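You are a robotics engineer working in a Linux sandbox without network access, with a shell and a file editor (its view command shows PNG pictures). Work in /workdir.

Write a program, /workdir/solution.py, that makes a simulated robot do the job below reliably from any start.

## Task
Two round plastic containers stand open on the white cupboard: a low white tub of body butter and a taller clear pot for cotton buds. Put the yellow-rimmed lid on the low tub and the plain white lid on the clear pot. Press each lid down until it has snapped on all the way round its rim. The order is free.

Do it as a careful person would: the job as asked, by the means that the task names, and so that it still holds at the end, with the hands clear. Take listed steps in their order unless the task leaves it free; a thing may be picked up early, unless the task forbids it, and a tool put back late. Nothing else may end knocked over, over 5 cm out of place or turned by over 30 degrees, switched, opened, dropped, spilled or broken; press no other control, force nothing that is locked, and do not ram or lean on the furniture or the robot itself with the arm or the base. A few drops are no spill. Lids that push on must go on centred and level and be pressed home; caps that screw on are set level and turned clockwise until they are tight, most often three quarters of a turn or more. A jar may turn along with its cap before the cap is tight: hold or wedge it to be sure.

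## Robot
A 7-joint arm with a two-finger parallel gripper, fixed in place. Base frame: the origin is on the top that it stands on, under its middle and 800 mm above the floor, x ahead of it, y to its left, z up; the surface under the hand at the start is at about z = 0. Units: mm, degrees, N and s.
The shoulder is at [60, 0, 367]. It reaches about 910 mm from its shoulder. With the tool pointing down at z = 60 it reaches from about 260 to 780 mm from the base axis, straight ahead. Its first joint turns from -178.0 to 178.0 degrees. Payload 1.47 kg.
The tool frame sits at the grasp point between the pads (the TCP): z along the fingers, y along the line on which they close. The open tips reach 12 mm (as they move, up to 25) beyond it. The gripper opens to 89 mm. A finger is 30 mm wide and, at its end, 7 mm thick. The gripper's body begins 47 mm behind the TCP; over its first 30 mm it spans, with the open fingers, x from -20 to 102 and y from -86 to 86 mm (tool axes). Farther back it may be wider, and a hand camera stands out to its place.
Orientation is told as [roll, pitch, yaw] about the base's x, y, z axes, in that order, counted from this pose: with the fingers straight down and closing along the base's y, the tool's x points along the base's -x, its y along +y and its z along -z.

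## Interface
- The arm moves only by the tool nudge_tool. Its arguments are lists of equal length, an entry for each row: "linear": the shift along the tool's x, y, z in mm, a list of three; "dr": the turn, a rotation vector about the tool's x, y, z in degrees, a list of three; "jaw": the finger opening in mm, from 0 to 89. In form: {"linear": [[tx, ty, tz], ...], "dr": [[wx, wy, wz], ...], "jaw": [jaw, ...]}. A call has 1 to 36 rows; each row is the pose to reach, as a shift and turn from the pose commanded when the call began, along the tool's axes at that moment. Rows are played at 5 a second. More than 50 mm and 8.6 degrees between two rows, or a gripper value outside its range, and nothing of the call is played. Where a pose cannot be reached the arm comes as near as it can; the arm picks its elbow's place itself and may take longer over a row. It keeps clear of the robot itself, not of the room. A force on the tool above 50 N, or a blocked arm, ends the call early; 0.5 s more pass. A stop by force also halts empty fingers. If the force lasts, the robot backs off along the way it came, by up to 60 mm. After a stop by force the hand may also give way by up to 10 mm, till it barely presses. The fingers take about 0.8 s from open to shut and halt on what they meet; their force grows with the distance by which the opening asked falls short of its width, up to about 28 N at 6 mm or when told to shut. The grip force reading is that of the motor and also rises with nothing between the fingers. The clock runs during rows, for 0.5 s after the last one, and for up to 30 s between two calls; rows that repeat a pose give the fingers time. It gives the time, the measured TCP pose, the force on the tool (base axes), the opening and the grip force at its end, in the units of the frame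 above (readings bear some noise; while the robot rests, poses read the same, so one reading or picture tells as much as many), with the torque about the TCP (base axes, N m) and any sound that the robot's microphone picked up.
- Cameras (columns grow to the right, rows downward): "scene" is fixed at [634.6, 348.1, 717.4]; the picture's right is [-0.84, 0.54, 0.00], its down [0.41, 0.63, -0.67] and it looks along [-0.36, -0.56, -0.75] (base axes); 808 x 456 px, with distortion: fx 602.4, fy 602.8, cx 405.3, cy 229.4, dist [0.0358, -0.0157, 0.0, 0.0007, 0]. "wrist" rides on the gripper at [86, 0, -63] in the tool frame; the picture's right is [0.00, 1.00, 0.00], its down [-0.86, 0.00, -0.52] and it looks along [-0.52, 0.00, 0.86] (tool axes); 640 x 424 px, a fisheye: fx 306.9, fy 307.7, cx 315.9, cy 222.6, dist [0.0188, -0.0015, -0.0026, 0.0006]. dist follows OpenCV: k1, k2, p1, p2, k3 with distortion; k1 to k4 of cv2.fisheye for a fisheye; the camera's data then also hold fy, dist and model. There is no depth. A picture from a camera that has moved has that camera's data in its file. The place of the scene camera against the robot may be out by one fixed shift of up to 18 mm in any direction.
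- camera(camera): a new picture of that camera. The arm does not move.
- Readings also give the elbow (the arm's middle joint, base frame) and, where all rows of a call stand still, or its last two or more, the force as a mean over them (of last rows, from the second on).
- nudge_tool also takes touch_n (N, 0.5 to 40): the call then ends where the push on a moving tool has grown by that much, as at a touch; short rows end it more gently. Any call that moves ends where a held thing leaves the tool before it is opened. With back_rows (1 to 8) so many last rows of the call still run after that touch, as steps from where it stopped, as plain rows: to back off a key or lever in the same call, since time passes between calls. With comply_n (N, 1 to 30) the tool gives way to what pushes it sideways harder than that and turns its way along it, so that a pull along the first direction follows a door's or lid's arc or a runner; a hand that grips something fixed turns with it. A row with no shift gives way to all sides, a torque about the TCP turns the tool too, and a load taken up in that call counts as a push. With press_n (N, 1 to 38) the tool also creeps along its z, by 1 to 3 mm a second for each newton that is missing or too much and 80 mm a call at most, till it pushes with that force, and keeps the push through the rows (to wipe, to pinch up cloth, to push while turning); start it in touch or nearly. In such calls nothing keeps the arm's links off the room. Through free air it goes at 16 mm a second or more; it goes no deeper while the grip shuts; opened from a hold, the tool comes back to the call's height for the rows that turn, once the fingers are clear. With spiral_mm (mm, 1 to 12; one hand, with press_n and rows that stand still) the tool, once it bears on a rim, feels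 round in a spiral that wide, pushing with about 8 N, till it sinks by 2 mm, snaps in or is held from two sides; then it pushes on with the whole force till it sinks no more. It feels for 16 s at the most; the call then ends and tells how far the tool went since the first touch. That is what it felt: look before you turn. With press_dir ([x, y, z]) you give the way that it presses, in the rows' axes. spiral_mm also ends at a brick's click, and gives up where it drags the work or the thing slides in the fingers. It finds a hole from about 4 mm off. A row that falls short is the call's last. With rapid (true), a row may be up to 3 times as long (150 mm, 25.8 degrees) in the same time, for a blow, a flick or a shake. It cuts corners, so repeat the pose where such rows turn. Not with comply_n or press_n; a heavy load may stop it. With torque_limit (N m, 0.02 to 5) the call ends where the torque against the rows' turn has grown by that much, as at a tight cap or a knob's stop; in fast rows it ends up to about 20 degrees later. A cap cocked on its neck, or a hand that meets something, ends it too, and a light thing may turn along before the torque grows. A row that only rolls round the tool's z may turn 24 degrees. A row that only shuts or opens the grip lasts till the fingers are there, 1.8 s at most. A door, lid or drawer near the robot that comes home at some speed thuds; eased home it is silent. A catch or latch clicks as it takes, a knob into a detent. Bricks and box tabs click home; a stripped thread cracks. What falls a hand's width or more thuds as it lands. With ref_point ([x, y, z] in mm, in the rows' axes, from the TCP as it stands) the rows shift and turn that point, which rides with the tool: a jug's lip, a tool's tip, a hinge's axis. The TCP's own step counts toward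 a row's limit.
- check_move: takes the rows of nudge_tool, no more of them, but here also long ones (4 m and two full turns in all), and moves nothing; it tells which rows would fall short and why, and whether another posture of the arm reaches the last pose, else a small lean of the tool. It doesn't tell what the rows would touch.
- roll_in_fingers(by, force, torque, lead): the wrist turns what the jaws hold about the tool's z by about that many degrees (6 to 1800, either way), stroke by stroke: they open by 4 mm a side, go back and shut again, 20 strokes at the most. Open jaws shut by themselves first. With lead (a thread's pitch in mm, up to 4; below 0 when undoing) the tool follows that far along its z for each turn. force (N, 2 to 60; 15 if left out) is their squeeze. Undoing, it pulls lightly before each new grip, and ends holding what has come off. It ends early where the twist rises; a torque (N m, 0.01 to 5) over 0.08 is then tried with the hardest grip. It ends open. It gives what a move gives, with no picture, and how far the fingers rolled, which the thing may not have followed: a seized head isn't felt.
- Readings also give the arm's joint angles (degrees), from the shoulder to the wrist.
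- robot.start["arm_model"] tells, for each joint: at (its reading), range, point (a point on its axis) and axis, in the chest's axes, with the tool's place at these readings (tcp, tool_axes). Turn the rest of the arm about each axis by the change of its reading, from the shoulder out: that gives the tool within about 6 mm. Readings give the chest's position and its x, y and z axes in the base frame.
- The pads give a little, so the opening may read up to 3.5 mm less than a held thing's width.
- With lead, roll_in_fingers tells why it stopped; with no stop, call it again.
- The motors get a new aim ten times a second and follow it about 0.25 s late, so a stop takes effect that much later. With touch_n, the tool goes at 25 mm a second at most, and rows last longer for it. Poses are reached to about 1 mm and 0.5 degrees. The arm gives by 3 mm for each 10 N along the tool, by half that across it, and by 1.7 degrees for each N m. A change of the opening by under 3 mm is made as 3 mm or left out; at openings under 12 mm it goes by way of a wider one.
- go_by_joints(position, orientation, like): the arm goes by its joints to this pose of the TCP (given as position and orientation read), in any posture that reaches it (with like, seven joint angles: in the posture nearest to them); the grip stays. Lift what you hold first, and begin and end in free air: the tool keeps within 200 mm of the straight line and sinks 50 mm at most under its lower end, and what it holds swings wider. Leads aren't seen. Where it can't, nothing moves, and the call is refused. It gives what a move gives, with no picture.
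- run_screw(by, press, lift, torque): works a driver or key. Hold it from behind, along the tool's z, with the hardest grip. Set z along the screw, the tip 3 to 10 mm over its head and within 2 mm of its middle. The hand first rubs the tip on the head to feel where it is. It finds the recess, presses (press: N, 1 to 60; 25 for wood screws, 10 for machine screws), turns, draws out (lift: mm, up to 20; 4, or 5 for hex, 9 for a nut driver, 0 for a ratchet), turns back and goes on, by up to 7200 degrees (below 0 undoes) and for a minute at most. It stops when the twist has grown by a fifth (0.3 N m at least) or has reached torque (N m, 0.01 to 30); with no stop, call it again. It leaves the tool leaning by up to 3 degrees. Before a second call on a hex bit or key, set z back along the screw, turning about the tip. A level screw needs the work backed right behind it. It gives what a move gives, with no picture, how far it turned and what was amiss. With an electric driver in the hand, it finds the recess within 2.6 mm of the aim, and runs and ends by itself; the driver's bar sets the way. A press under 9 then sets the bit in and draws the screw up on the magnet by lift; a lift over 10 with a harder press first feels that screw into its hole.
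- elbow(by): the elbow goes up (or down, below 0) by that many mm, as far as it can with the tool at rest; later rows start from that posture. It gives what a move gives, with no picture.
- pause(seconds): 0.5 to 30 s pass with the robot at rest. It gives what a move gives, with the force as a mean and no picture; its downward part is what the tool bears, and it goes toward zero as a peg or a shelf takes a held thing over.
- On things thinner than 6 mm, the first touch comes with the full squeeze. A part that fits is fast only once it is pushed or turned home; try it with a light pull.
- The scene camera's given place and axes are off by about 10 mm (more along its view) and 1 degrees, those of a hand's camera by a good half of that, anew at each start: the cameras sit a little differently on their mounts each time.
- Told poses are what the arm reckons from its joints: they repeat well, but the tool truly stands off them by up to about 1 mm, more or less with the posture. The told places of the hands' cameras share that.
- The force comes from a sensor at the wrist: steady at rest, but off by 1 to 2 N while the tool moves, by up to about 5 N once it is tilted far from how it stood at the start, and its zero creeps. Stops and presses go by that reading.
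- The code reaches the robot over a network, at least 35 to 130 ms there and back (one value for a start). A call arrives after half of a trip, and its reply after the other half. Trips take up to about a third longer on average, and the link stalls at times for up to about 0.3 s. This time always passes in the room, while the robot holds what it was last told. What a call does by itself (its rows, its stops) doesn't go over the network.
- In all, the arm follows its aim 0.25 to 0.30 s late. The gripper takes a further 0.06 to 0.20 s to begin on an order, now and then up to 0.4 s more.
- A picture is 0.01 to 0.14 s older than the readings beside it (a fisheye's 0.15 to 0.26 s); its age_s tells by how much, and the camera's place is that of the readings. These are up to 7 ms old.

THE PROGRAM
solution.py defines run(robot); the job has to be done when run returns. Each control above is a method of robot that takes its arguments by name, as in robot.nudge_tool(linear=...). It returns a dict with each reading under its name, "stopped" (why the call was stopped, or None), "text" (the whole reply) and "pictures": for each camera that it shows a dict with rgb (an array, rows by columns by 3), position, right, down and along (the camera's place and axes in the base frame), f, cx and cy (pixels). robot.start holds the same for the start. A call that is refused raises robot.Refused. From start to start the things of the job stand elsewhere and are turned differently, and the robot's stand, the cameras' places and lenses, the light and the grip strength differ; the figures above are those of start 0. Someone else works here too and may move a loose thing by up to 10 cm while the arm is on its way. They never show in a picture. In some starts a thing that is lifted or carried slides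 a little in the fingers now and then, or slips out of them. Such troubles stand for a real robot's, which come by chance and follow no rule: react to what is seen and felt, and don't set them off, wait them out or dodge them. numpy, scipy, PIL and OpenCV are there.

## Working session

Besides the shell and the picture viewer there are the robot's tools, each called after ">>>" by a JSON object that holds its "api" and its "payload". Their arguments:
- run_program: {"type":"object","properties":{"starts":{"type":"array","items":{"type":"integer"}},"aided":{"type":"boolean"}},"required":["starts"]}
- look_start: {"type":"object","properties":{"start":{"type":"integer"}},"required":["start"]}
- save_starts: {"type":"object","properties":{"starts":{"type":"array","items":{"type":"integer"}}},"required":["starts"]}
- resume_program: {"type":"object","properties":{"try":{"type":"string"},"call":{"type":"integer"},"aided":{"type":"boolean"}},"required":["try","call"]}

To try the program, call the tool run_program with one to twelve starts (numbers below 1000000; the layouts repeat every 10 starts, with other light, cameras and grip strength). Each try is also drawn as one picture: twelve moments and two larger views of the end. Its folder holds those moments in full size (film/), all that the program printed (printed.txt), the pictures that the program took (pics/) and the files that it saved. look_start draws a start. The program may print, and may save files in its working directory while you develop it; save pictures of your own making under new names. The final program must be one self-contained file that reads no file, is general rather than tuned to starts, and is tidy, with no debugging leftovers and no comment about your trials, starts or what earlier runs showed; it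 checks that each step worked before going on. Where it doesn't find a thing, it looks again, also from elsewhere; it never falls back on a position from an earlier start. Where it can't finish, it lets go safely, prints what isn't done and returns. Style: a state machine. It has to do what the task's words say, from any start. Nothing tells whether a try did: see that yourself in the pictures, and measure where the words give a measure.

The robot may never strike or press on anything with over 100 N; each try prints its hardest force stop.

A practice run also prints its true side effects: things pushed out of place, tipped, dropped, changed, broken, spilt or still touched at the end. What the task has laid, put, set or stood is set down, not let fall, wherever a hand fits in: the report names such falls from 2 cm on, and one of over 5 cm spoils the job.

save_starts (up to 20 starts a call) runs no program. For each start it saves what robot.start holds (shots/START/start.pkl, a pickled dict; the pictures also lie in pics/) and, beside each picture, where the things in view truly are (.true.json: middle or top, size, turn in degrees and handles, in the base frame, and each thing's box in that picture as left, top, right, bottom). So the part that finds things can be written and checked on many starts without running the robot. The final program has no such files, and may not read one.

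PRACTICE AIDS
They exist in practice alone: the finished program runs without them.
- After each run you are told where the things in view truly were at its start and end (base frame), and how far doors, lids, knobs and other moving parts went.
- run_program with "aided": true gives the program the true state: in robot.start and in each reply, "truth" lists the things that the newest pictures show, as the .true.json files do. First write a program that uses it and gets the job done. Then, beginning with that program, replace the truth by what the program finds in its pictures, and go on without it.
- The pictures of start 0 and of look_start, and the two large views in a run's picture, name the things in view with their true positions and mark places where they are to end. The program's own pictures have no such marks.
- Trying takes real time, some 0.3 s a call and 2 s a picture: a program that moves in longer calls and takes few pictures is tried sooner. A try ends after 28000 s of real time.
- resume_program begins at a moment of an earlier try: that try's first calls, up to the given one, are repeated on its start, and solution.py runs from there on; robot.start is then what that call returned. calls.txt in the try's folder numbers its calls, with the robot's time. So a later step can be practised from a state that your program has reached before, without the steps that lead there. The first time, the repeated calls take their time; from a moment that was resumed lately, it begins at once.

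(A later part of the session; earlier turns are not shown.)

```bash
cd /workdir; ls; ls runs; cat runs/008_start14/printed.txt | head -150
```

```text
dev
pics
runs
shots
solution.py
start0
002_start0
003_start0
004_start0
005_start4
006_start0
007_start7
008_start14
move          | t   2.4 [449.1, -30.5, 299.8] [0.0, -0.2, 0.0] F [0.1, 0.2, -0.1] T [-0.03, 0.02, 0.0] w 88.9 0.1   {}
move          | t  10.2 [449.8, -30.1, 219.8] [0.1, 0.0, -90.0] F [-0.1, 0.1, -0.1] T [0.0, -0.01, 0.0] w 88.9 0.1   {}
move          | t  11.4 [449.8, 0.3, 219.9] [0.1, 0.0, -90.1] F [0.16, 0.35, 0.0] T [0.04, 0.03, 0.0] w 88.9 0.0   {}
move          | t  13.5 [449.4, -0.3, 50.1] [-0.4, 0.0, -90.1] F [0.92, 0.31, 0.6] T [-0.01, 0.05, 0.0] w 88.9 0.0   {}
move          | t  15.3 [450.2, 0.7, 20.0] [-0.1, 0.0, -89.7] F [0.29, -0.04, 0.01] T [0.05, -0.01, 0.0] w 88.9 0.1   {}
grip          | t  16.7 [450.2, 0.7, 20.2] [-0.1, 0.0, -89.7] F [0.05, -0.18, 0.66] T [0.05, 0.03, -0.01] w 73.6 27.4   {}
B [-0.69894321  0.         20.20032469]
move          | t  19.0 [449.2, -0.8, 200.0] [0.3, 0.0, -90.1] F [-0.17, -0.1, 0.32] T [0.06, 0.05, -0.01] w 73.6 27.9   {}
move          | t  20.8 [328.0, -4.7, 199.5] [-0.2, -0.1, -90.1] F [-0.56, 0.05, -0.04] T [-0.02, 0.04, 0.0] w 73.6 28.4   {}
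move          | t  22.3 [327.2, -4.8, 136.0] [0.0, 0.0, -90.1] F [0.66, 0.07, -0.22] T [-0.03, 0.01, 0.0] w 73.6 28.1   {}
above 0 0     | t  23.8 [329.1, 3.7, 124.7] [0.1, -11.7, -90.0] F [0.31, 0.09, -0.16] T [0.01, 0.03, 0.0] w 73.6 27.8   {}
hook          | t  26.2 [327.5, -1.1, 113.4] [-0.2, -12.1, -90.0] F [0.7, 0.1, -0.1] T [-0.02, 0.1, -0.02] w 73.6 28.1   {}
   TRUTH [328.0, -5.0, 46.0] 0 [328.0, -2.0, 110.0] 12 [96.0, 124.0]
level         | t  28.5 [328.4, -8.1, 106.7] [0.4, 0.1, -90.0] F [-0.1, 0.0, 0.1] T [0.0, -0.01, 0.0] w 73.3 28.2   {}
down          | t  30.7 [328.3, -8.1, 100.7] [0.4, 0.1, -90.0] F [-0.2, 0.2, 0.4] T [-0.03, -0.02, 0.0] w 73.3 27.7   {}
   TRUTH [328.0, -5.0, 46.0] 0 [328.0, -8.0, 104.0] 0 [98.0, 110.0]
RESULT cotton bud pot cap 0 0 depth 10.500324691470013
back          | t  32.0 [327.6, -7.9, 121.0] [0.4, 0.1, -90.0] F [0.1, 0.0, -0.2] T [-0.01, 0.03, -0.01] w 73.3 28.1   {}
   TRUTH [328.0, -5.0, 46.0] 0 [328.0, -8.0, 124.0] 0 [118.0, 131.0]
above 0 1.5   | t  33.5 [330.5, -12.2, 124.6] [0.0, 11.9, -89.8] F [-0.41, 0.01, 0.04] T [0.0, -0.05, -0.01] w 73.3 28.5   {}
hook          | t  35.9 [329.5, -7.7, 113.3] [0.0, 11.9, -89.8] F [-0.5, -0.2, 0.1] T [0.02, -0.06, -0.02] w 73.3 27.7   {}
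   TRUTH [328.0, -5.0, 46.0] 0 [329.0, -9.0, 116.0] 12 [103.0, 130.0]
level         | t  38.2 [329.3, -0.7, 107.7] [-0.1, 0.2, -90.4] F [0.2, -0.7, 2.4] T [0.0, 0.13, 0.02] w 73.3 28.1   {}
down          | t  39.4 [329.4, -0.7, 107.3] [-0.1, 0.2, -90.3] F [0.0, 0.0, -0.2] T [0.01, 0.0, 0.01] w 73.3 27.7 STOP stopped in row 3: the force on the tool changed by as much a {'stopped in row 3': "the force on the tool changed by as much as was asked; the commanded pose now lies on the row's line, as far along as the tool got"}
   TRUTH [329.0, -5.0, 46.0] 0 [329.0, -1.0, 111.0] 0 [104.0, 117.0]
RESULT cotton bud pot cap 0 1.5 depth 3.9003246914700185
back          | t  40.7 [328.9, -0.7, 127.2] [-0.1, 0.2, -90.3] F [0.0, -0.2, -0.1] T [0.03, 0.01, 0.0] w 73.3 28.3   {}
   TRUTH [329.0, -5.0, 46.0] 0 [329.0, -1.0, 130.0] 0 [124.0, 137.0]
above 0 -1.5  | t  42.2 [328.1, 4.0, 124.5] [-0.2, -11.9, -89.9] F [0.19, -0.01, -0.32] T [0.0, 0.07, -0.02] w 73.3 27.7   {}
hook          | t  44.6 [327.6, -1.6, 113.9] [0.2, -12.2, -90.0] F [0.2, -0.1, -0.1] T [0.0, 0.04, -0.01] w 73.3 27.7   {}
   TRUTH [329.0, -5.0, 46.0] 0 [328.0, -1.0, 117.0] 12 [103.0, 131.0]
level         | t  46.9 [327.3, -7.8, 106.2] [-0.2, -0.1, -90.0] F [-0.1, 0.1, 0.1] T [-0.02, -0.02, 0.0] w 73.3 27.7   {}
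down          | t  49.1 [326.9, -7.9, 100.5] [-0.2, -0.2, -90.0] F [-0.2, 0.1, 0.1] T [-0.01, -0.01, 0.0] w 73.3 28.1   {}
   TRUTH [327.0, -5.0, 46.0] 0 [327.0, -8.0, 104.0] 0 [97.0, 110.0]
RESULT cotton bud pot cap 0 -1.5 depth 10.70032469147003
back          | t  50.4 [327.2, -8.2, 120.4] [-0.1, -0.2, -90.0] F [0.1, 0.1, -0.1] T [-0.03, 0.02, 0.0] w 73.3 28.0   {}
   TRUTH [327.0, -5.0, 46.0] 0 [327.0, -8.0, 124.0] 0 [117.0, 130.0]
above 1.5 0   | t  51.9 [327.2, -13.5, 124.2] [0.0, 12.1, -89.9] F [-0.31, -0.02, 0.02] T [0.01, -0.01, -0.01] w 73.3 27.8   {}
hook          | t  54.3 [326.8, -8.9, 113.8] [0.0, 12.1, -89.8] F [-0.4, -0.1, 0.2] T [0.02, -0.05, -0.01] w 73.3 28.2   {}
   TRUTH [327.0, -5.0, 46.0] 0 [327.0, -10.0, 117.0] 12 [103.0, 131.0]
level         | t  56.6 [326.8, -1.7, 107.1] [0.1, 0.0, -90.4] F [0.4, -0.2, 0.0] T [0.03, 0.06, 0.0] w 73.3 27.9   {}
down          | t  58.8 [326.9, -1.9, 101.2] [0.1, 0.0, -90.4] F [0.0, -0.2, 0.0] T [0.03, 0.01, 0.0] w 73.3 27.9   {}
   TRUTH [327.0, -5.0, 46.0] 0 [327.0, -2.0, 104.0] 0 [98.0, 111.0]
RESULT cotton bud pot cap 1.5 0 depth 10.000324691470013
back          | t  60.1 [327.0, -1.8, 121.2] [0.2, 0.0, -90.4] F [-0.2, -0.2, -0.6] T [0.03, -0.03, 0.0] w 73.3 28.0   {}
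   TRUTH [327.0, -5.0, 46.0] 0 [327.0, -2.0, 124.0] 0 [118.0, 131.0]
above -1.5 0  | t  61.6 [327.3, 2.4, 123.8] [-0.2, -12.2, -89.9] F [0.25, -0.08, -0.41] T [0.03, 0.03, -0.02] w 73.3 28.2   {}
hook          | t  64.0 [326.3, -3.4, 113.6] [0.1, -11.8, -90.0] F [0.4, 0.3, -0.3] T [-0.04, 0.06, -0.02] w 73.3 28.3   {}
   TRUTH [327.0, -5.0, 46.0] 0 [326.0, -3.0, 117.0] 12 [103.0, 130.0]
level         | t  66.3 [326.9, -9.8, 106.9] [0.0, 0.1, -89.9] F [-0.1, 0.3, -0.1] T [-0.04, -0.01, -0.01] w 73.3 27.8   {}
down          | t  68.5 [327.7, -9.4, 101.1] [0.0, 0.1, -89.9] F [0.0, 0.0, 0.1] T [0.0, -0.01, 0.0] w 73.3 27.7   {}
   TRUTH [327.0, -5.0, 46.0] 0 [328.0, -10.0, 104.0] 0 [98.0, 110.0]
RESULT cotton bud pot cap -1.5 0 depth 10.100324691470036
back          | t  69.8 [327.1, -9.1, 120.8] [0.0, 0.1, -89.9] F [0.2, 0.0, -0.3] T [0.0, 0.03, -0.01] w 73.3 28.4   {}
   TRUTH [327.0, -5.0, 46.0] 0 [327.0, -9.0, 124.0] 0 [118.0, 130.0]
above 1.5 1.5 | t  71.3 [328.7, -14.6, 124.9] [0.0, 11.9, -90.3] F [-0.17, 0.09, 0.09] T [-0.01, -0.02, -0.02] w 73.3 27.4   {}
hook          | t  73.7 [328.9, -8.3, 113.8] [0.0, 11.9, -89.8] F [-0.5, 0.0, 0.1] T [0.0, -0.06, -0.02] w 73.3 27.8   {}
   TRUTH [327.0, -5.0, 46.0] 0 [329.0, -10.0, 117.0] 12 [104.0, 130.0]
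level         | t  76.1 [328.6, -2.4, 107.7] [-0.3, 1.8, -89.9] F [0.0, 0.1, 0.0] T [-0.01, 0.0, 0.0] w 73.3 27.7 STOP stopped in row 8: the force on the tool changed by as much a {'stopped in row 8': "the force on the tool changed by as much as was asked; the commanded pose now lies on the row's line, as far along as the tool got"}
down          | t  78.3 [328.2, -3.1, 101.6] [0.1, 1.5, -89.9] F [0.0, -0.1, 0.4] T [0.02, 0.0, 0.0] w 73.3 28.4   {}
   TRUTH [328.0, -5.0, 46.0] 0 [328.0, -4.0, 111.0] 1 [104.0, 118.0]
RESULT cotton bud pot cap 1.5 1.5 depth 9.600324691470036
back          | t  79.6 [328.7, -3.6, 121.6] [0.1, 1.5, -89.9] F [-0.3, 0.0, -0.1] T [0.0, -0.04, -0.01] w 73.3 28.0   {}
   TRUTH [328.0, -5.0, 46.0] 0 [329.0, -4.0, 131.0] 1 [124.0, 138.0]
above -1.5 -1.5| t  81.1 [326.0, 2.2, 123.5] [-0.2, -12.3, -90.1] F [0.1, -0.14, -0.46] T [0.0, 0.03, -0.01] w 73.3 28.1   {}
hook          | t  83.5 [326.1, -2.9, 114.0] [0.1, -11.9, -90.2] F [0.5, 0.0, -0.2] T [-0.01, 0.06, -0.01] w 73.3 28.1   {}
   TRUTH [328.0, -5.0, 46.0] 0 [326.0, -1.0, 124.0] 12 [110.0, 137.0]
level         | t  85.8 [326.7, -9.3, 107.6] [0.0, 0.1, -89.6] F [0.0, 0.0, 1.6] T [0.0, -0.04, -0.01] w 73.3 27.8   {}
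down          | t  87.0 [327.1, -9.3, 107.1] [0.2, 0.1, -89.6] F [0.2, 0.1, 0.0] T [-0.02, 0.03, 0.0] w 73.3 27.9 STOP stopped in row 3: the force on the tool changed by as much a {'stopped in row 3': "the force on the tool changed by as much as was asked; the commanded pose now lies on the row's line, as far along as the tool got"}
   TRUTH [327.0, -5.0, 46.0] 0 [327.0, -10.0, 117.0] 0 [111.0, 123.0]
RESULT cotton bud pot cap -1.5 -1.5 depth 4.1003246914700355
back          | t  88.3 [327.0, -8.8, 127.3] [-0.4, 0.1, -89.6] F [0.1, 0.2, -0.1] T [-0.04, 0.02, 0.0] w 73.3 27.6   {}
   TRUTH [327.0, -5.0, 46.0] 0 [327.0, -9.0, 137.0] 0 [131.0, 143.0]
above 1.5 -1.5| t  89.8 [325.2, -13.7, 124.3] [0.2, 12.1, -90.2] F [-0.31, -0.07, 0.24] T [0.02, 0.01, 0.0] w 73.3 27.9   {}
hook          | t  92.2 [325.2, -8.7, 114.2] [-0.1, 11.7, -89.7] F [0.1, 0.0, 0.1] T [0.0, 0.03, 0.0] w 73.3 28.3   {}
   TRUTH [327.0, -5.0, 46.0] 0 [325.0, -11.0, 124.0] 12 [110.0, 137.0]
level         | t  94.5 [326.1, -3.0, 107.7] [0.5, 0.3, -90.3] F [0.0, -0.1, 2.1] T [0.0, -0.07, 0.0] w 73.3 27.8   {}
down          | t  95.7 [325.9, -3.1, 107.5] [0.4, 0.4, -90.3] F [0.1, 0.0, 1.8] T [0.02, -0.05, 0.0] w 73.3 28.1 STOP stopped in row 3: the force on the tool changed by as much a {'stopped in row 3': "the force on the tool changed by as much as was asked; the commanded pose now lies on the row's line, as far along as the tool got"}
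   TRUTH [327.0, -5.0, 46.0] 0 [326.0, -4.0, 117.0] 0 [111.0, 124.0]
RESULT cotton bud pot cap 1.5 -1.5 depth 3.70032469147003
back          | t  97.0 [325.6, -2.9, 127.5] [0.2, 0.0, -90.3] F [0.1, 0.2, 0.0] T [-0.04, 0.02, 0.0] w 73.3 28.0   {}
   TRUTH [327.0, -5.0, 46.0] 0 [326.0, -3.0, 137.0] 0 [131.0, 143.0]
above -1.5 1.5| t  98.5 [328.8, 1.8, 124.0] [-0.2, -11.9, -89.7] F [-0.05, -0.19, -0.41] T [-0.03, 0.06, -0.02] w 73.3 27.8   {}
hook          | t 101.0 [328.7, -2.1, 113.8] [0.2, -12.2, -90.4] F [0.1, 0.2, -0.3] T [-0.05, 0.02, 0.0] w 73.3 27.6   {}
   TRUTH [327.0, -5.0, 46.0] 0 [329.0, -1.0, 123.0] 12 [110.0, 137.0]
level         | t 103.3 [328.7, -9.7, 106.7] [0.0, 0.1, -89.8] F [0.0, 0.0, -0.1] T [0.01, 0.01, 0.0] w 73.3 27.7   {}
down          | t 105.5 [328.0, -9.7, 100.6] [0.0, 0.1, -89.7] F [0.2, 0.0, -0.1] T [0.0, 0.04, 0.0] w 73.3 28.2   {}
   TRUTH [328.0, -6.0, 46.0] 0 [328.0, -10.0, 110.0] 0 [104.0, 116.0]
RESULT cotton bud pot cap -1.5 1.5 depth 10.600324691470036
back          | t 106.8 [328.2, -9.5, 120.4] [0.0, 0.1, -89.7] F [0.3, -0.2, -0.3] T [0.02, 0.05, -0.01] w 73.3 27.4   {}
   TRUTH [328.0, -6.0, 46.0] 0 [328.0, -10.0, 130.0] 0 [124.0, 136.0]
above 0 2.5   | t 108.3 [330.7, -13.4, 124.3] [-0.1, 12.4, -90.2] F [-0.26, 0.1, -0.18] T [0.0, -0.02, -0.01] w 73.3 28.0   {}
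hook          | t 110.7 [330.2, -8.2, 114.0] [0.0, 11.6, -90.1] F [0.1, 0.1, 0.3] T [-0.02, 0.03, 0.0] w 73.3 28.0   {}
   TRUTH [328.0, -6.0, 46.0] 0 [330.0, -11.0, 123.0] 12 [110.0, 137.0]
level         | t 113.2 [331.6, -2.3, 108.9] [0.1, 1.1, -90.1] F [0.0, -0.5, 0.8] T [0.01, 0.07, 0.02] w 73.3 28.4 STOP stopped in row 8: the force on the tool changed by as much a {'stopped in row 8': "the force on the tool changed by as much as was asked; the commanded pose now lies on the row's line, as far along as the tool got"}
down          | t 114.1 [330.8, -2.8, 108.9] [-0.1, 1.3, -90.0] F [0.1, -0.2, -0.1] T [0.02, 0.03, 0.0] w 73.3 27.7 STOP stopped in row 2: the force on the tool changed by as much a {'stopped in row 2': "the force on the tool changed by as much as was asked; the commanded pose now lies on the row's line, as far along as the tool got"}
   TRUTH [330.0, -5.0, 46.0] 0 [331.0, -4.0, 118.0] 1 [111.0, 125.0]
RESULT cotton bud pot cap 0 2.5 depth 2.300324691470024
back          | t 115.5 [330.9, -3.7, 129.3] [0.2, 1.7, -90.0] F [0.2, 0.2, -0.1] T [-0.03, 0.03, -0.01] w 73.3 28.0   {}
   TRUTH [330.0, -5.0, 46.0] 0 [331.0, -5.0, 139.0] 2 [132.0, 146.0]
above 0 -2.5  | t 117.0 [326.9, 3.5, 124.2] [0.0, -12.2, -89.9] F [0.22, 0.01, -0.18] T [-0.03, 0.04, -0.01] w 73.3 28.2   {}
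hook          | t 119.4 [327.9, -1.1, 113.1] [0.0, -12.2, -89.9] F [0.2, 0.2, 0.0] T [-0.02, 0.04, 0.0] w 73.3 28.2   {}
   TRUTH [330.0, -5.0, 46.0] 0 [328.0, 0.0, 123.0] 12 [109.0, 136.0]
level         | t 121.7 [327.4, -7.7, 107.3] [0.0, 0.2, -89.9] F [0.1, 0.1, 1.9] T [-0.01, -0.03, 0.01] w 73.3 27.5   {}
down          | t 122.8 [327.8, -7.6, 106.8] [-0.2, 0.2, -89.9] F [0.3, -0.1, 0.1] T [0.01, 0.06, 0.0] w 73.3 28.0 STOP stopped in row 3: the force on the tool changed by as much a {'stopped in row 3': "the force on the tool changed by as much as was asked; the commanded pose now lies on the row's line, as far along as the tool got"}
   TRUTH [328.0, -5.0, 46.0] 0 [328.0, -8.0, 116.0] 0 [110.0, 123.0]
RESULT cotton bud pot cap 0 -2.5 depth 4.4003246914700185
back          | t 124.3 [327.4, -7.6, 127.1] [-0.2, 0.2, -89.9] F [0.0, -0.1, -0.3] T [0.02, 0.01, 0.0] w 73.3 27.9   {}
   TRUTH [328.0, -5.0, 46.0] 0 [328.0, -8.0, 137.0] 0 [131.0, 143.0]
above 0 0     | t 125.7 [327.9, -12.8, 124.7] [0.2, 12.1, -89.9] F [-0.33, 0.22, 0.12] T [-0.02, -0.07, -0.02] w 73.3 28.5   {}
hook          | t 128.2 [328.1, -7.0, 113.5] [0.2, 12.1, -89.9] F [0.0, 0.0, 0.1] T [0.0, 0.0, 0.0] w 73.3 27.3   {}
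   TRUTH [328.0, -5.0, 46.0] 0 [328.0, -10.0, 123.0] 12 [109.0, 137.0]
level         | t 130.4 [328.1, -0.8, 106.8] [-0.2, 0.0, -90.3] F [0.1, 0.0, 0.0] T [0.0, 0.03, 0.0] w 73.3 28.1   {}
down          | t 132.7 [328.1, -1.2, 100.8] [-0.2, 0.0, -90.3] F [0.0, -0.2, 0.1] T [0.02, 0.0, 0.0] w 73.3 28.1   {}
   TRUTH [328.0, -5.0, 46.0] 0 [328.0, -2.0, 110.0] 0 [104.0, 117.0]
RESULT cotton bud pot cap 0 0 depth 10.400324691470018
back          | t 133.9 [328.1, -1.1, 120.9] [-0.2, 0.0, -90.3] F [0.0, 0.2, 0.0] T [-0.03, 0.01, 0.0] w 73.3 28.0   {}
   TRUTH [328.0, -5.0, 46.0] 0 [328.0, -1.0, 131.0] 0 [124.0, 137.0]
down          | t 139.0 [328.0, -1.2, 98.3] [-0.2, 0.0, -90.3] F [-0.1, -0.3, 0.1] T [0.04, -0.01, 0.01] w 73.3 27.8   {}
grip          | t 140.5 [328.0, -1.2, 98.2] [-0.2, 0.0, -90.3] F [-0.05, -0.06, 0.17] T [0.01, 0.02, 0.0] w 88.9 0.0   {}
back          | t 141.5 [328.4, -0.7, 148.1] [-0.1, 0.0, -90.3] F [-0.6, 0.6, 0.6] T [-0.08, -0.08, -0.02] w 88.9 0.1   {}
   TRUTH [328.0, -5.0, 46.0] 0 [328.0, 0.0, 95.0] 15 [79.0, 110.0]
grip          | t 143.4 [328.2, -0.7, 147.8] [-0.2, 0.0, -90.3] F [0.02, -0.01, -0.04] T [0.0, 0.04, 0.0] w 0.0 22.8   {}
move          | t 144.6 [358.4, -5.1, 127.2] [-0.2, 0.0, -90.2] F [-0.2, -0.3, 0.8] T [0.04, 0.02, 0.0] w 0.0 22.3   {}
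touch 30 0    | t 145.6 [358.5, -4.6, 127.2] [-0.3, 0.0, -89.8] F [-0.1, 0.2, 0.4] T [-0.03, 0.02, -0.01] w 0.0 22.2 STOP stopped in row 2: the force on the tool changed by as much a {'stopped in row 2': "the force on the tool changed by as much as was asked; the commanded pose now lies on the row's line, as far along as the tool got"}
press 5       | t 147.8 [358.1, -5.5, 124.4] [0.0, -0.1, -89.8] F [0.56, -0.21, 3.79] T [-0.03, -0.02, 0.03] w 0.0 23.1   {}
press 8       | t 150.1 [356.6, -5.1, 117.7] [0.0, 0.1, -89.9] F [0.39, -0.08, 5.08] T [-0.01, 0.04, -0.01] w 0.0 22.5   {}
press 11      | t 152.3 [357.2, -5.1, 117.2] [0.2, 0.0, -89.9] F [0.9, 0.01, 10.43] T [0.06, 0.02, -0.03] w 0.0 22.8   {}
press 14      | t 154.6 [357.9, -5.1, 116.7] [0.3, 0.1, -89.9] F [1.0, 0.36, 14.32] T [-0.04, 0.01, 0.01] w 0.0 22.9   {}
press 17      | t 156.8 [358.7, -5.1, 116.3] [0.6, 0.1, -89.9] F [1.68, 0.05, 17.0] T [0.06, 0.01, -0.01] w 0.0 22.3   {}
press 20      | t 159.0 [359.2, -5.2, 115.9] [0.8, 0.1, -89.9] F [2.45, -0.17, 19.49] T [0.09, -0.01, -0.02] w 0.0 22.6   {}
press 23      | t 161.2 [359.9, -4.9, 114.4] [1.0, 0.2, -89.9] F [3.76, -0.11, 22.28] T [0.13, 0.05, -0.02] w 0.0 22.6   {}
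press 26      | t 163.5 [361.2, -4.9, 112.8] [1.2, 0.2, -89.9] F [5.07, -0.39, 24.49] T [0.08, 0.02, -0.04] w 0.0 22.7   {}
press 30      | t 165.7 [348.2, -5.1, 94.1] [-0.3, 0.0, -89.8] F [5.35, -0.32, 18.43] T [-0.01, -0.01, 0.0] w 0.0 22.6   {}
press 35      | t 167.9 [351.2, -6.2, 88.4] [0.6, 0.1, -89.9] F [0.36, -3.07, 27.27] T [0.1, 0.38, 0.04] w 0.0 22.4   {}
back          | t 168.9 [341.2, -5.2, 108.6] [-0.2, 0.0, -89.8] F [0.0, -0.2, 0.0] T [0.03, 0.01, -0.01] w 0.0 22.6   {}
   TRUTH [277.0, 2.0, 46.0] 0 [373.0, 5.0, 18.0] 164 [-1.0, 36.0]
move          | t 170.2 [298.9, -4.1, 126.5] [0.0, 0.0, -90.3] F [0.3, 0.0, 0.0] T [-0.01, 0.05, 0.0] w 0.0 22.3   {}
touch 30 180  | t 172.9 [299.2, -4.9, 115.0] [0.0, -0.1, -89.8] F [-0.1, -0.3, 1.2] T [-0.01, 0.03, 0.0] w 0.0 22.6 STOP stopped in row 11: the force on the tool changed by as much  {'stopped in row 11': "the force on the tool changed by as much as was asked; the commanded pose now lies on the row's line, as far along as the tool got"}
press 15      | t 175.1 [288.3, -5.1, 80.7] [-0.1, 0.0, -89.8] F [0.46, -0.06, 1.46] T [0.0, 0.0, 0.0] w 0.0 22.6   {}
press 25      | t 177.5 [282.5, -5.0, 58.4] [0.8, -0.1, -89.9] F [-0.7, -0.47, 14.59] T [-0.06, -0.08, 0.01] w 0.0 22.0   {}
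press 35      | t 179.7 [282.9, -4.9, 58.3] [0.9, -0.1, -89.9] F [-2.26, -0.87, 36.6] T [-0.1, -0.02, 0.01] w 0.0 22.1   {}
back          | t 180.8 [277.4, -4.7, 81.6] [0.0, 0.0, -89.8] F [0.0, -0.1, 0.0] T [0.0, 0.02, -0.01] w 0.0 22.9   {}
   TRUTH [276.0, -1.0, 46.0] 0 [374.0, 5.0, 6.0] 180 [0.0, 12.0]
move          | t 182.1 [328.9, -4.8, 128.1] [0.0, 0.0, -89.8] F [0.1, 0.5, 0.0] T [-0.09, 0.02, -0.01] w 0.0 22.5   {}
touch 0 0     | t 184.9 [327.4, -5.3, 115.3] [0.0, 0.0, -90.3] F [0.5, 0.2, 0.8] T [0.0, 0.07, 0.0] w 0.0 22.9 STOP stopped in row 11: the force on the tool changed by as much  {'stopped in row 11': "the force on the tool changed by as much as was asked; the commanded pose now lies on the row's line, as far along as the tool got"}
press 15      | t 187.1 [329.7, -5.8, 114.5] [0.5, 0.0, -90.3] F [0.56, 0.4, 14.39] T [0.0, 0.09, 0.0] w 0.0 22.7   {}
press 25      | t 189.3 [332.2, -5.4, 113.9] [1.0, 0.0, -90.3] F [1.48, -0.13, 24.57] T [-0.01, 0.15, 0.0] w 0.0 22.5   {}
press 35      | t 191.6 [334.3, -5.9, 113.4] [1.5, -0.1, -90.3] F [2.8, 0.19, 34.75] T [0.04, 0.11, 0.0] w 0.0 22.8   {}
back          | t 192.6 [321.7, -5.2, 132.2] [0.1, 0.0, -90.3] F [0.2, 0.0, -0.1] T [0.0, 0.04, -0.01] w 0.0 22.8   {}
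```

```bash
cd /workdir; cat dev/base.py; cat dev/e6.py; cat dev/cam.py; cat dev/m.py
```

```text
import pickle, math
import numpy as np
from scipy.spatial.transform import Rotation as Rot

R0 = np.diag([-1.0, 1.0, -1.0])
def rot_of(rpy): return Rot.from_euler('xyz', rpy, degrees=True).as_matrix() @ R0
def down(yaw): return rot_of([0, 0, yaw])

class Arm:
    def __init__(s, robot):
        s.robot = robot; s.last = robot.start; s.jaw = 89.0; s.log = []; s.truth = {}
        s.note(robot.start)
    def note(s, r):
        for t in r.get('truth', []) or []:
            if isinstance(t, dict) and t.get('name') != 'cotton bud': s.truth[t['name']] = t
    @property
    def p(s): return np.array(s.last['position'], float)
    @property
    def R(s): return rot_of(s.last['orientation'])
    def call(s, tag='', **kw):
        r = s.robot.nudge_tool(**kw); s.last = r; s.note(r)
        print(f"{tag:14s}| t{r['time']:6.1f}", r['position'], r['orientation'], 'F', r.get('mean force', r['wrist_force']), 'T', r['ft_torque'], 'w', r['width'], r['grasp_force'], 'STOP' if r['stopped'] else '', (r['stopped'] or '')[:60], {k: v for k, v in r.items() if k not in ('time','position','orientation','wrist_force','ft_torque','width','grasp_force','stopped','text','pictures','truth','joint angles','elbow','chest position','chest axes','mean force',"joints allow a turn about the tool's z of")})
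        return r
    def move(s, p, R=None, jaw=None, step=35.0, hold=0, tag='move', **kw):
        if jaw is not None: s.jaw = float(jaw)
        R = s.R if R is None else R
        d = s.R.T @ (np.array(p, float) - s.p)
        w = Rot.from_matrix(s.R.T @ R).as_rotvec(degrees=True)
        n = max(1, math.ceil(np.linalg.norm(d) / step), math.ceil(np.linalg.norm(w) / 8.0))
        f = [(i + 1) / n for i in range(n)] + [1.0] * hold
        return s.call(tag, linear=[(d * a).tolist() for a in f], dr=[(w * a).tolist() for a in f], jaw=[s.jaw] * len(f), **kw)
    def grip(s, jaw, n=1, tag='grip'):
        s.jaw = float(jaw)
        return s.call(tag, linear=[[0, 0, 0]] * n, dr=[[0, 0, 0]] * n, jaw=[s.jaw] * n)
    def pic(s, cam='wrist', tag=''):
        r = s.robot.camera(camera=cam); s.note(r)
        s.log.append(dict(tag=tag, cam=cam, pic=r['pictures'][cam], position=s.last['position'], orientation=s.last['orientation'], width=s.last['width'], truth=r.get('truth')))
        return r
    def save(s): pickle.dump(s.log, open('log.pkl', 'wb'))
    def path(s, poses, tag='path', start=None, **kw):
        p0, R0_ = (s.p, s.R) if start is None else start
        lin = [(R0_.T @ (np.array(p) - p0)).tolist() for p, R in poses]
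        dr = [Rot.from_matrix(R0_.T @ R).as_rotvec(degrees=True).tolist() for p, R in poses]
        return s.call(tag, linear=lin, dr=dr, jaw=[s.jaw] * len(poses), **kw)
def run(robot):
    a = Arm(robot)
    def tr(jar, lid):
        a.pic(); t = a.truth[lid]; print('   TRUTH', a.truth[jar]['centre'], a.truth[jar]['tilt'], t['centre'], t['tilt'], t['foot_top_z'])
    a.move([450, -30, 300], down(0))
    a.last = robot.go_by_joints(position=[450, -30, 300], orientation=[0, 0, -120], like=[-4, 0, 0, 125, 0, 55, -64])
    for lid, jar, H, Ri, dep in (('cotton bud pot cap', 'cotton bud pot', 91, 36.3, 4.5), ('lid', 'body butter jar', 49, 33.0, 3.0)):
        R = down(270)
        a.move([a.p[0], a.p[1], 220], R, jaw=89)
        L = np.array(a.truth[lid]['centre'])
        a.move([L[0], L[1], 220], R, hold=2); a.pic()
        L = np.array(a.truth[lid]['centre'])
        a.move([L[0], L[1], 50], R, hold=2)
        a.move([L[0], L[1], 20.], R, hold=2, step=10)
        a.grip(60); a.pic()
        B = a.R.T @ (np.array([L[0], L[1], 0]) - a.p); B[1] = 0
        print('B', B)
        a.move([L[0], L[1], 200], R, hold=2)
        J = np.array(a.truth[jar]['centre'])
        a.move([J[0], J[1], 200], R, hold=2); a.pic()
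        a.move([J[0], J[1], H + 45], R, hold=2); a.pic()
        sg = 1
        for dx, dy in ((0, 0), (0, 1.5), (0, -1.5), (1.5, 0), (-1.5, 0), (1.5, 1.5), (-1.5, -1.5), (1.5, -1.5), (-1.5, 1.5), (0, 2.5), (0, -2.5), (0, 0)):
            J = np.array(a.truth[jar]['centre'])
            u = R[:, 0] * sg
            C = np.array([J[0], J[1], H]) + dx * u + dy * R[:, 1]
            P = B + [Ri * sg, 0, 0]
            def pose(out, z, th):
                Rt = R @ Rot.from_rotvec([0, -th * sg, 0], degrees=True).as_matrix()
                return C + u * (Ri + out) + [0, 0, z] - Rt @ P, Rt
            th = 12
            a.move(*pose(3, 6, th), hold=2, tag=f'above {dx} {dy}')
            rows = [pose(3, z, th) for z in np.linspace(4, -dep, 5)]
            rows += [pose(o, -dep, th) for o in np.linspace(2, -2, 4)]
            a.path(rows, 'hook', touch_n=5)
            tr(jar, lid)
            rows = [pose(-2 - 1.5 * f, -dep, th * (1 - f)) for f in np.linspace(0, 1, 9)[1:]]
            a.path(rows, 'level', touch_n=5)
            a.move(a.p + [0, 0, -6], step=0.8, touch_n=2.5, tag='down')
            tr(jar, lid)
            print('RESULT', lid, dx, dy, 'depth', H - (a.p[2] - B[2]))
            a.call('back', linear=[[0,0,-8],[0,0,-20],[0,0,-20]], dr=[[0,0,0]]*3, jaw=[60]*3)
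            tr(jar, lid)
            sg = -sg
        a.call('down', linear=[[0,0,k] for k in range(2, 24, 1)], dr=[[0,0,0]]*22, jaw=[60]*22, touch_n=2.5)
        a.grip(89)
        a.call('back', linear=[[0,0,-20],[0,0,-50]], dr=[[0,0,0]]*2, jaw=[89]*2)
        tr(jar, lid)
        a.grip(0)
        J = np.array(a.truth[jar]['centre'])
        for r, ang, forces in ((30, 0, (5, 8, 11, 14, 17, 20, 23, 26, 30, 35)), (30, 180, (15, 25, 35)), (0, 0, (15, 25, 35))):
            q = J[:2] + r * np.array([np.cos(np.radians(ang)), np.sin(np.radians(ang))])
            a.move([q[0], q[1], H + 36], R, hold=1)
            a.move([q[0], q[1], H + 20], R, step=1.5, touch_n=3, tag=f'touch {r} {ang}')
            for f in forces:
                a.call(f'press {f}', linear=[[0,0,0]]*8, dr=[[0,0,0]]*8, jaw=[0]*8, press_n=f, press_dir=(a.R.T @ np.array([-0.3 * q[0] / np.hypot(*q), -0.3 * q[1] / np.hypot(*q), -1])).tolist())
            a.call('back', linear=[[0,0,-15],[0,0,-35]], dr=[[0,0,0]]*2, jaw=[0]*2)
            tr(jar, lid)
        a.call('back', linear=[[0,0,-30],[0,0,-60]], dr=[[0,0,0]]*2, jaw=[89]*2); a.jaw = 89
    a.save()
import numpy as np, cv2, pickle, json
def project(c, P):
    P=np.asarray(P,float); d=P-c['position']
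    x=d@c['right']; y=d@c['down']; z=d@c['along']; k=c['dist']
    if c['model']=='fisheye':
        r=np.hypot(x,y); t=np.arctan2(r,z); t2=t*t
        s=t*(1+t2*(k[0]+t2*(k[1]+t2*(k[2]+t2*k[3]))))/np.maximum(r,1e-9)
        u,v=x*s,y*s
    else:
        a,b=x/z,y/z; r2=a*a+b*b; g=1+r2*(k[0]+r2*(k[1]+r2*k[4]))
        u=a*g+2*k[2]*a*b+k[3]*(r2+2*a*a); v=b*g+k[2]*(r2+2*b*b)+2*k[3]*a*b
    return np.stack([c['cx']+c['f']*u,c['cy']+c['fy']*v],-1)
def ortho(c,x0,x1,y0,y1,z,res=1.0):
    X,Y=np.meshgrid(np.arange(x0,x1,res),np.arange(y0,y1,res),indexing='ij')
    uv=project(c,np.stack([X,Y,np.full_like(X,z)],-1)).astype(np.float32)
    return cv2.remap(c['rgb'],uv[...,0],uv[...,1],cv2.INTER_LINEAR)
def load(s): return pickle.load(open(f'/workdir/shots/{s}/start.pkl','rb'))
import sys, numpy as np
from PIL import Image, ImageDraw
# usage: m.py out cols files...
out, cols, files = sys.argv[1], int(sys.argv[2]), sys.argv[3:]
ims=[Image.open(f).convert('RGB') for f in files]
w=max(i.width for i in ims); h=max(i.height for i in ims)
rows=(len(ims)+cols-1)//cols
M=Image.new('RGB',(w*cols,h*rows))
for k,(i,f) in enumerate(zip(ims,files)):
    ImageDraw.Draw(i).text((4,4),f[-40:],fill=(0,255,0))
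    M.paste(i,((k%cols)*w,(k//cols)*h))
M.save(out)
```

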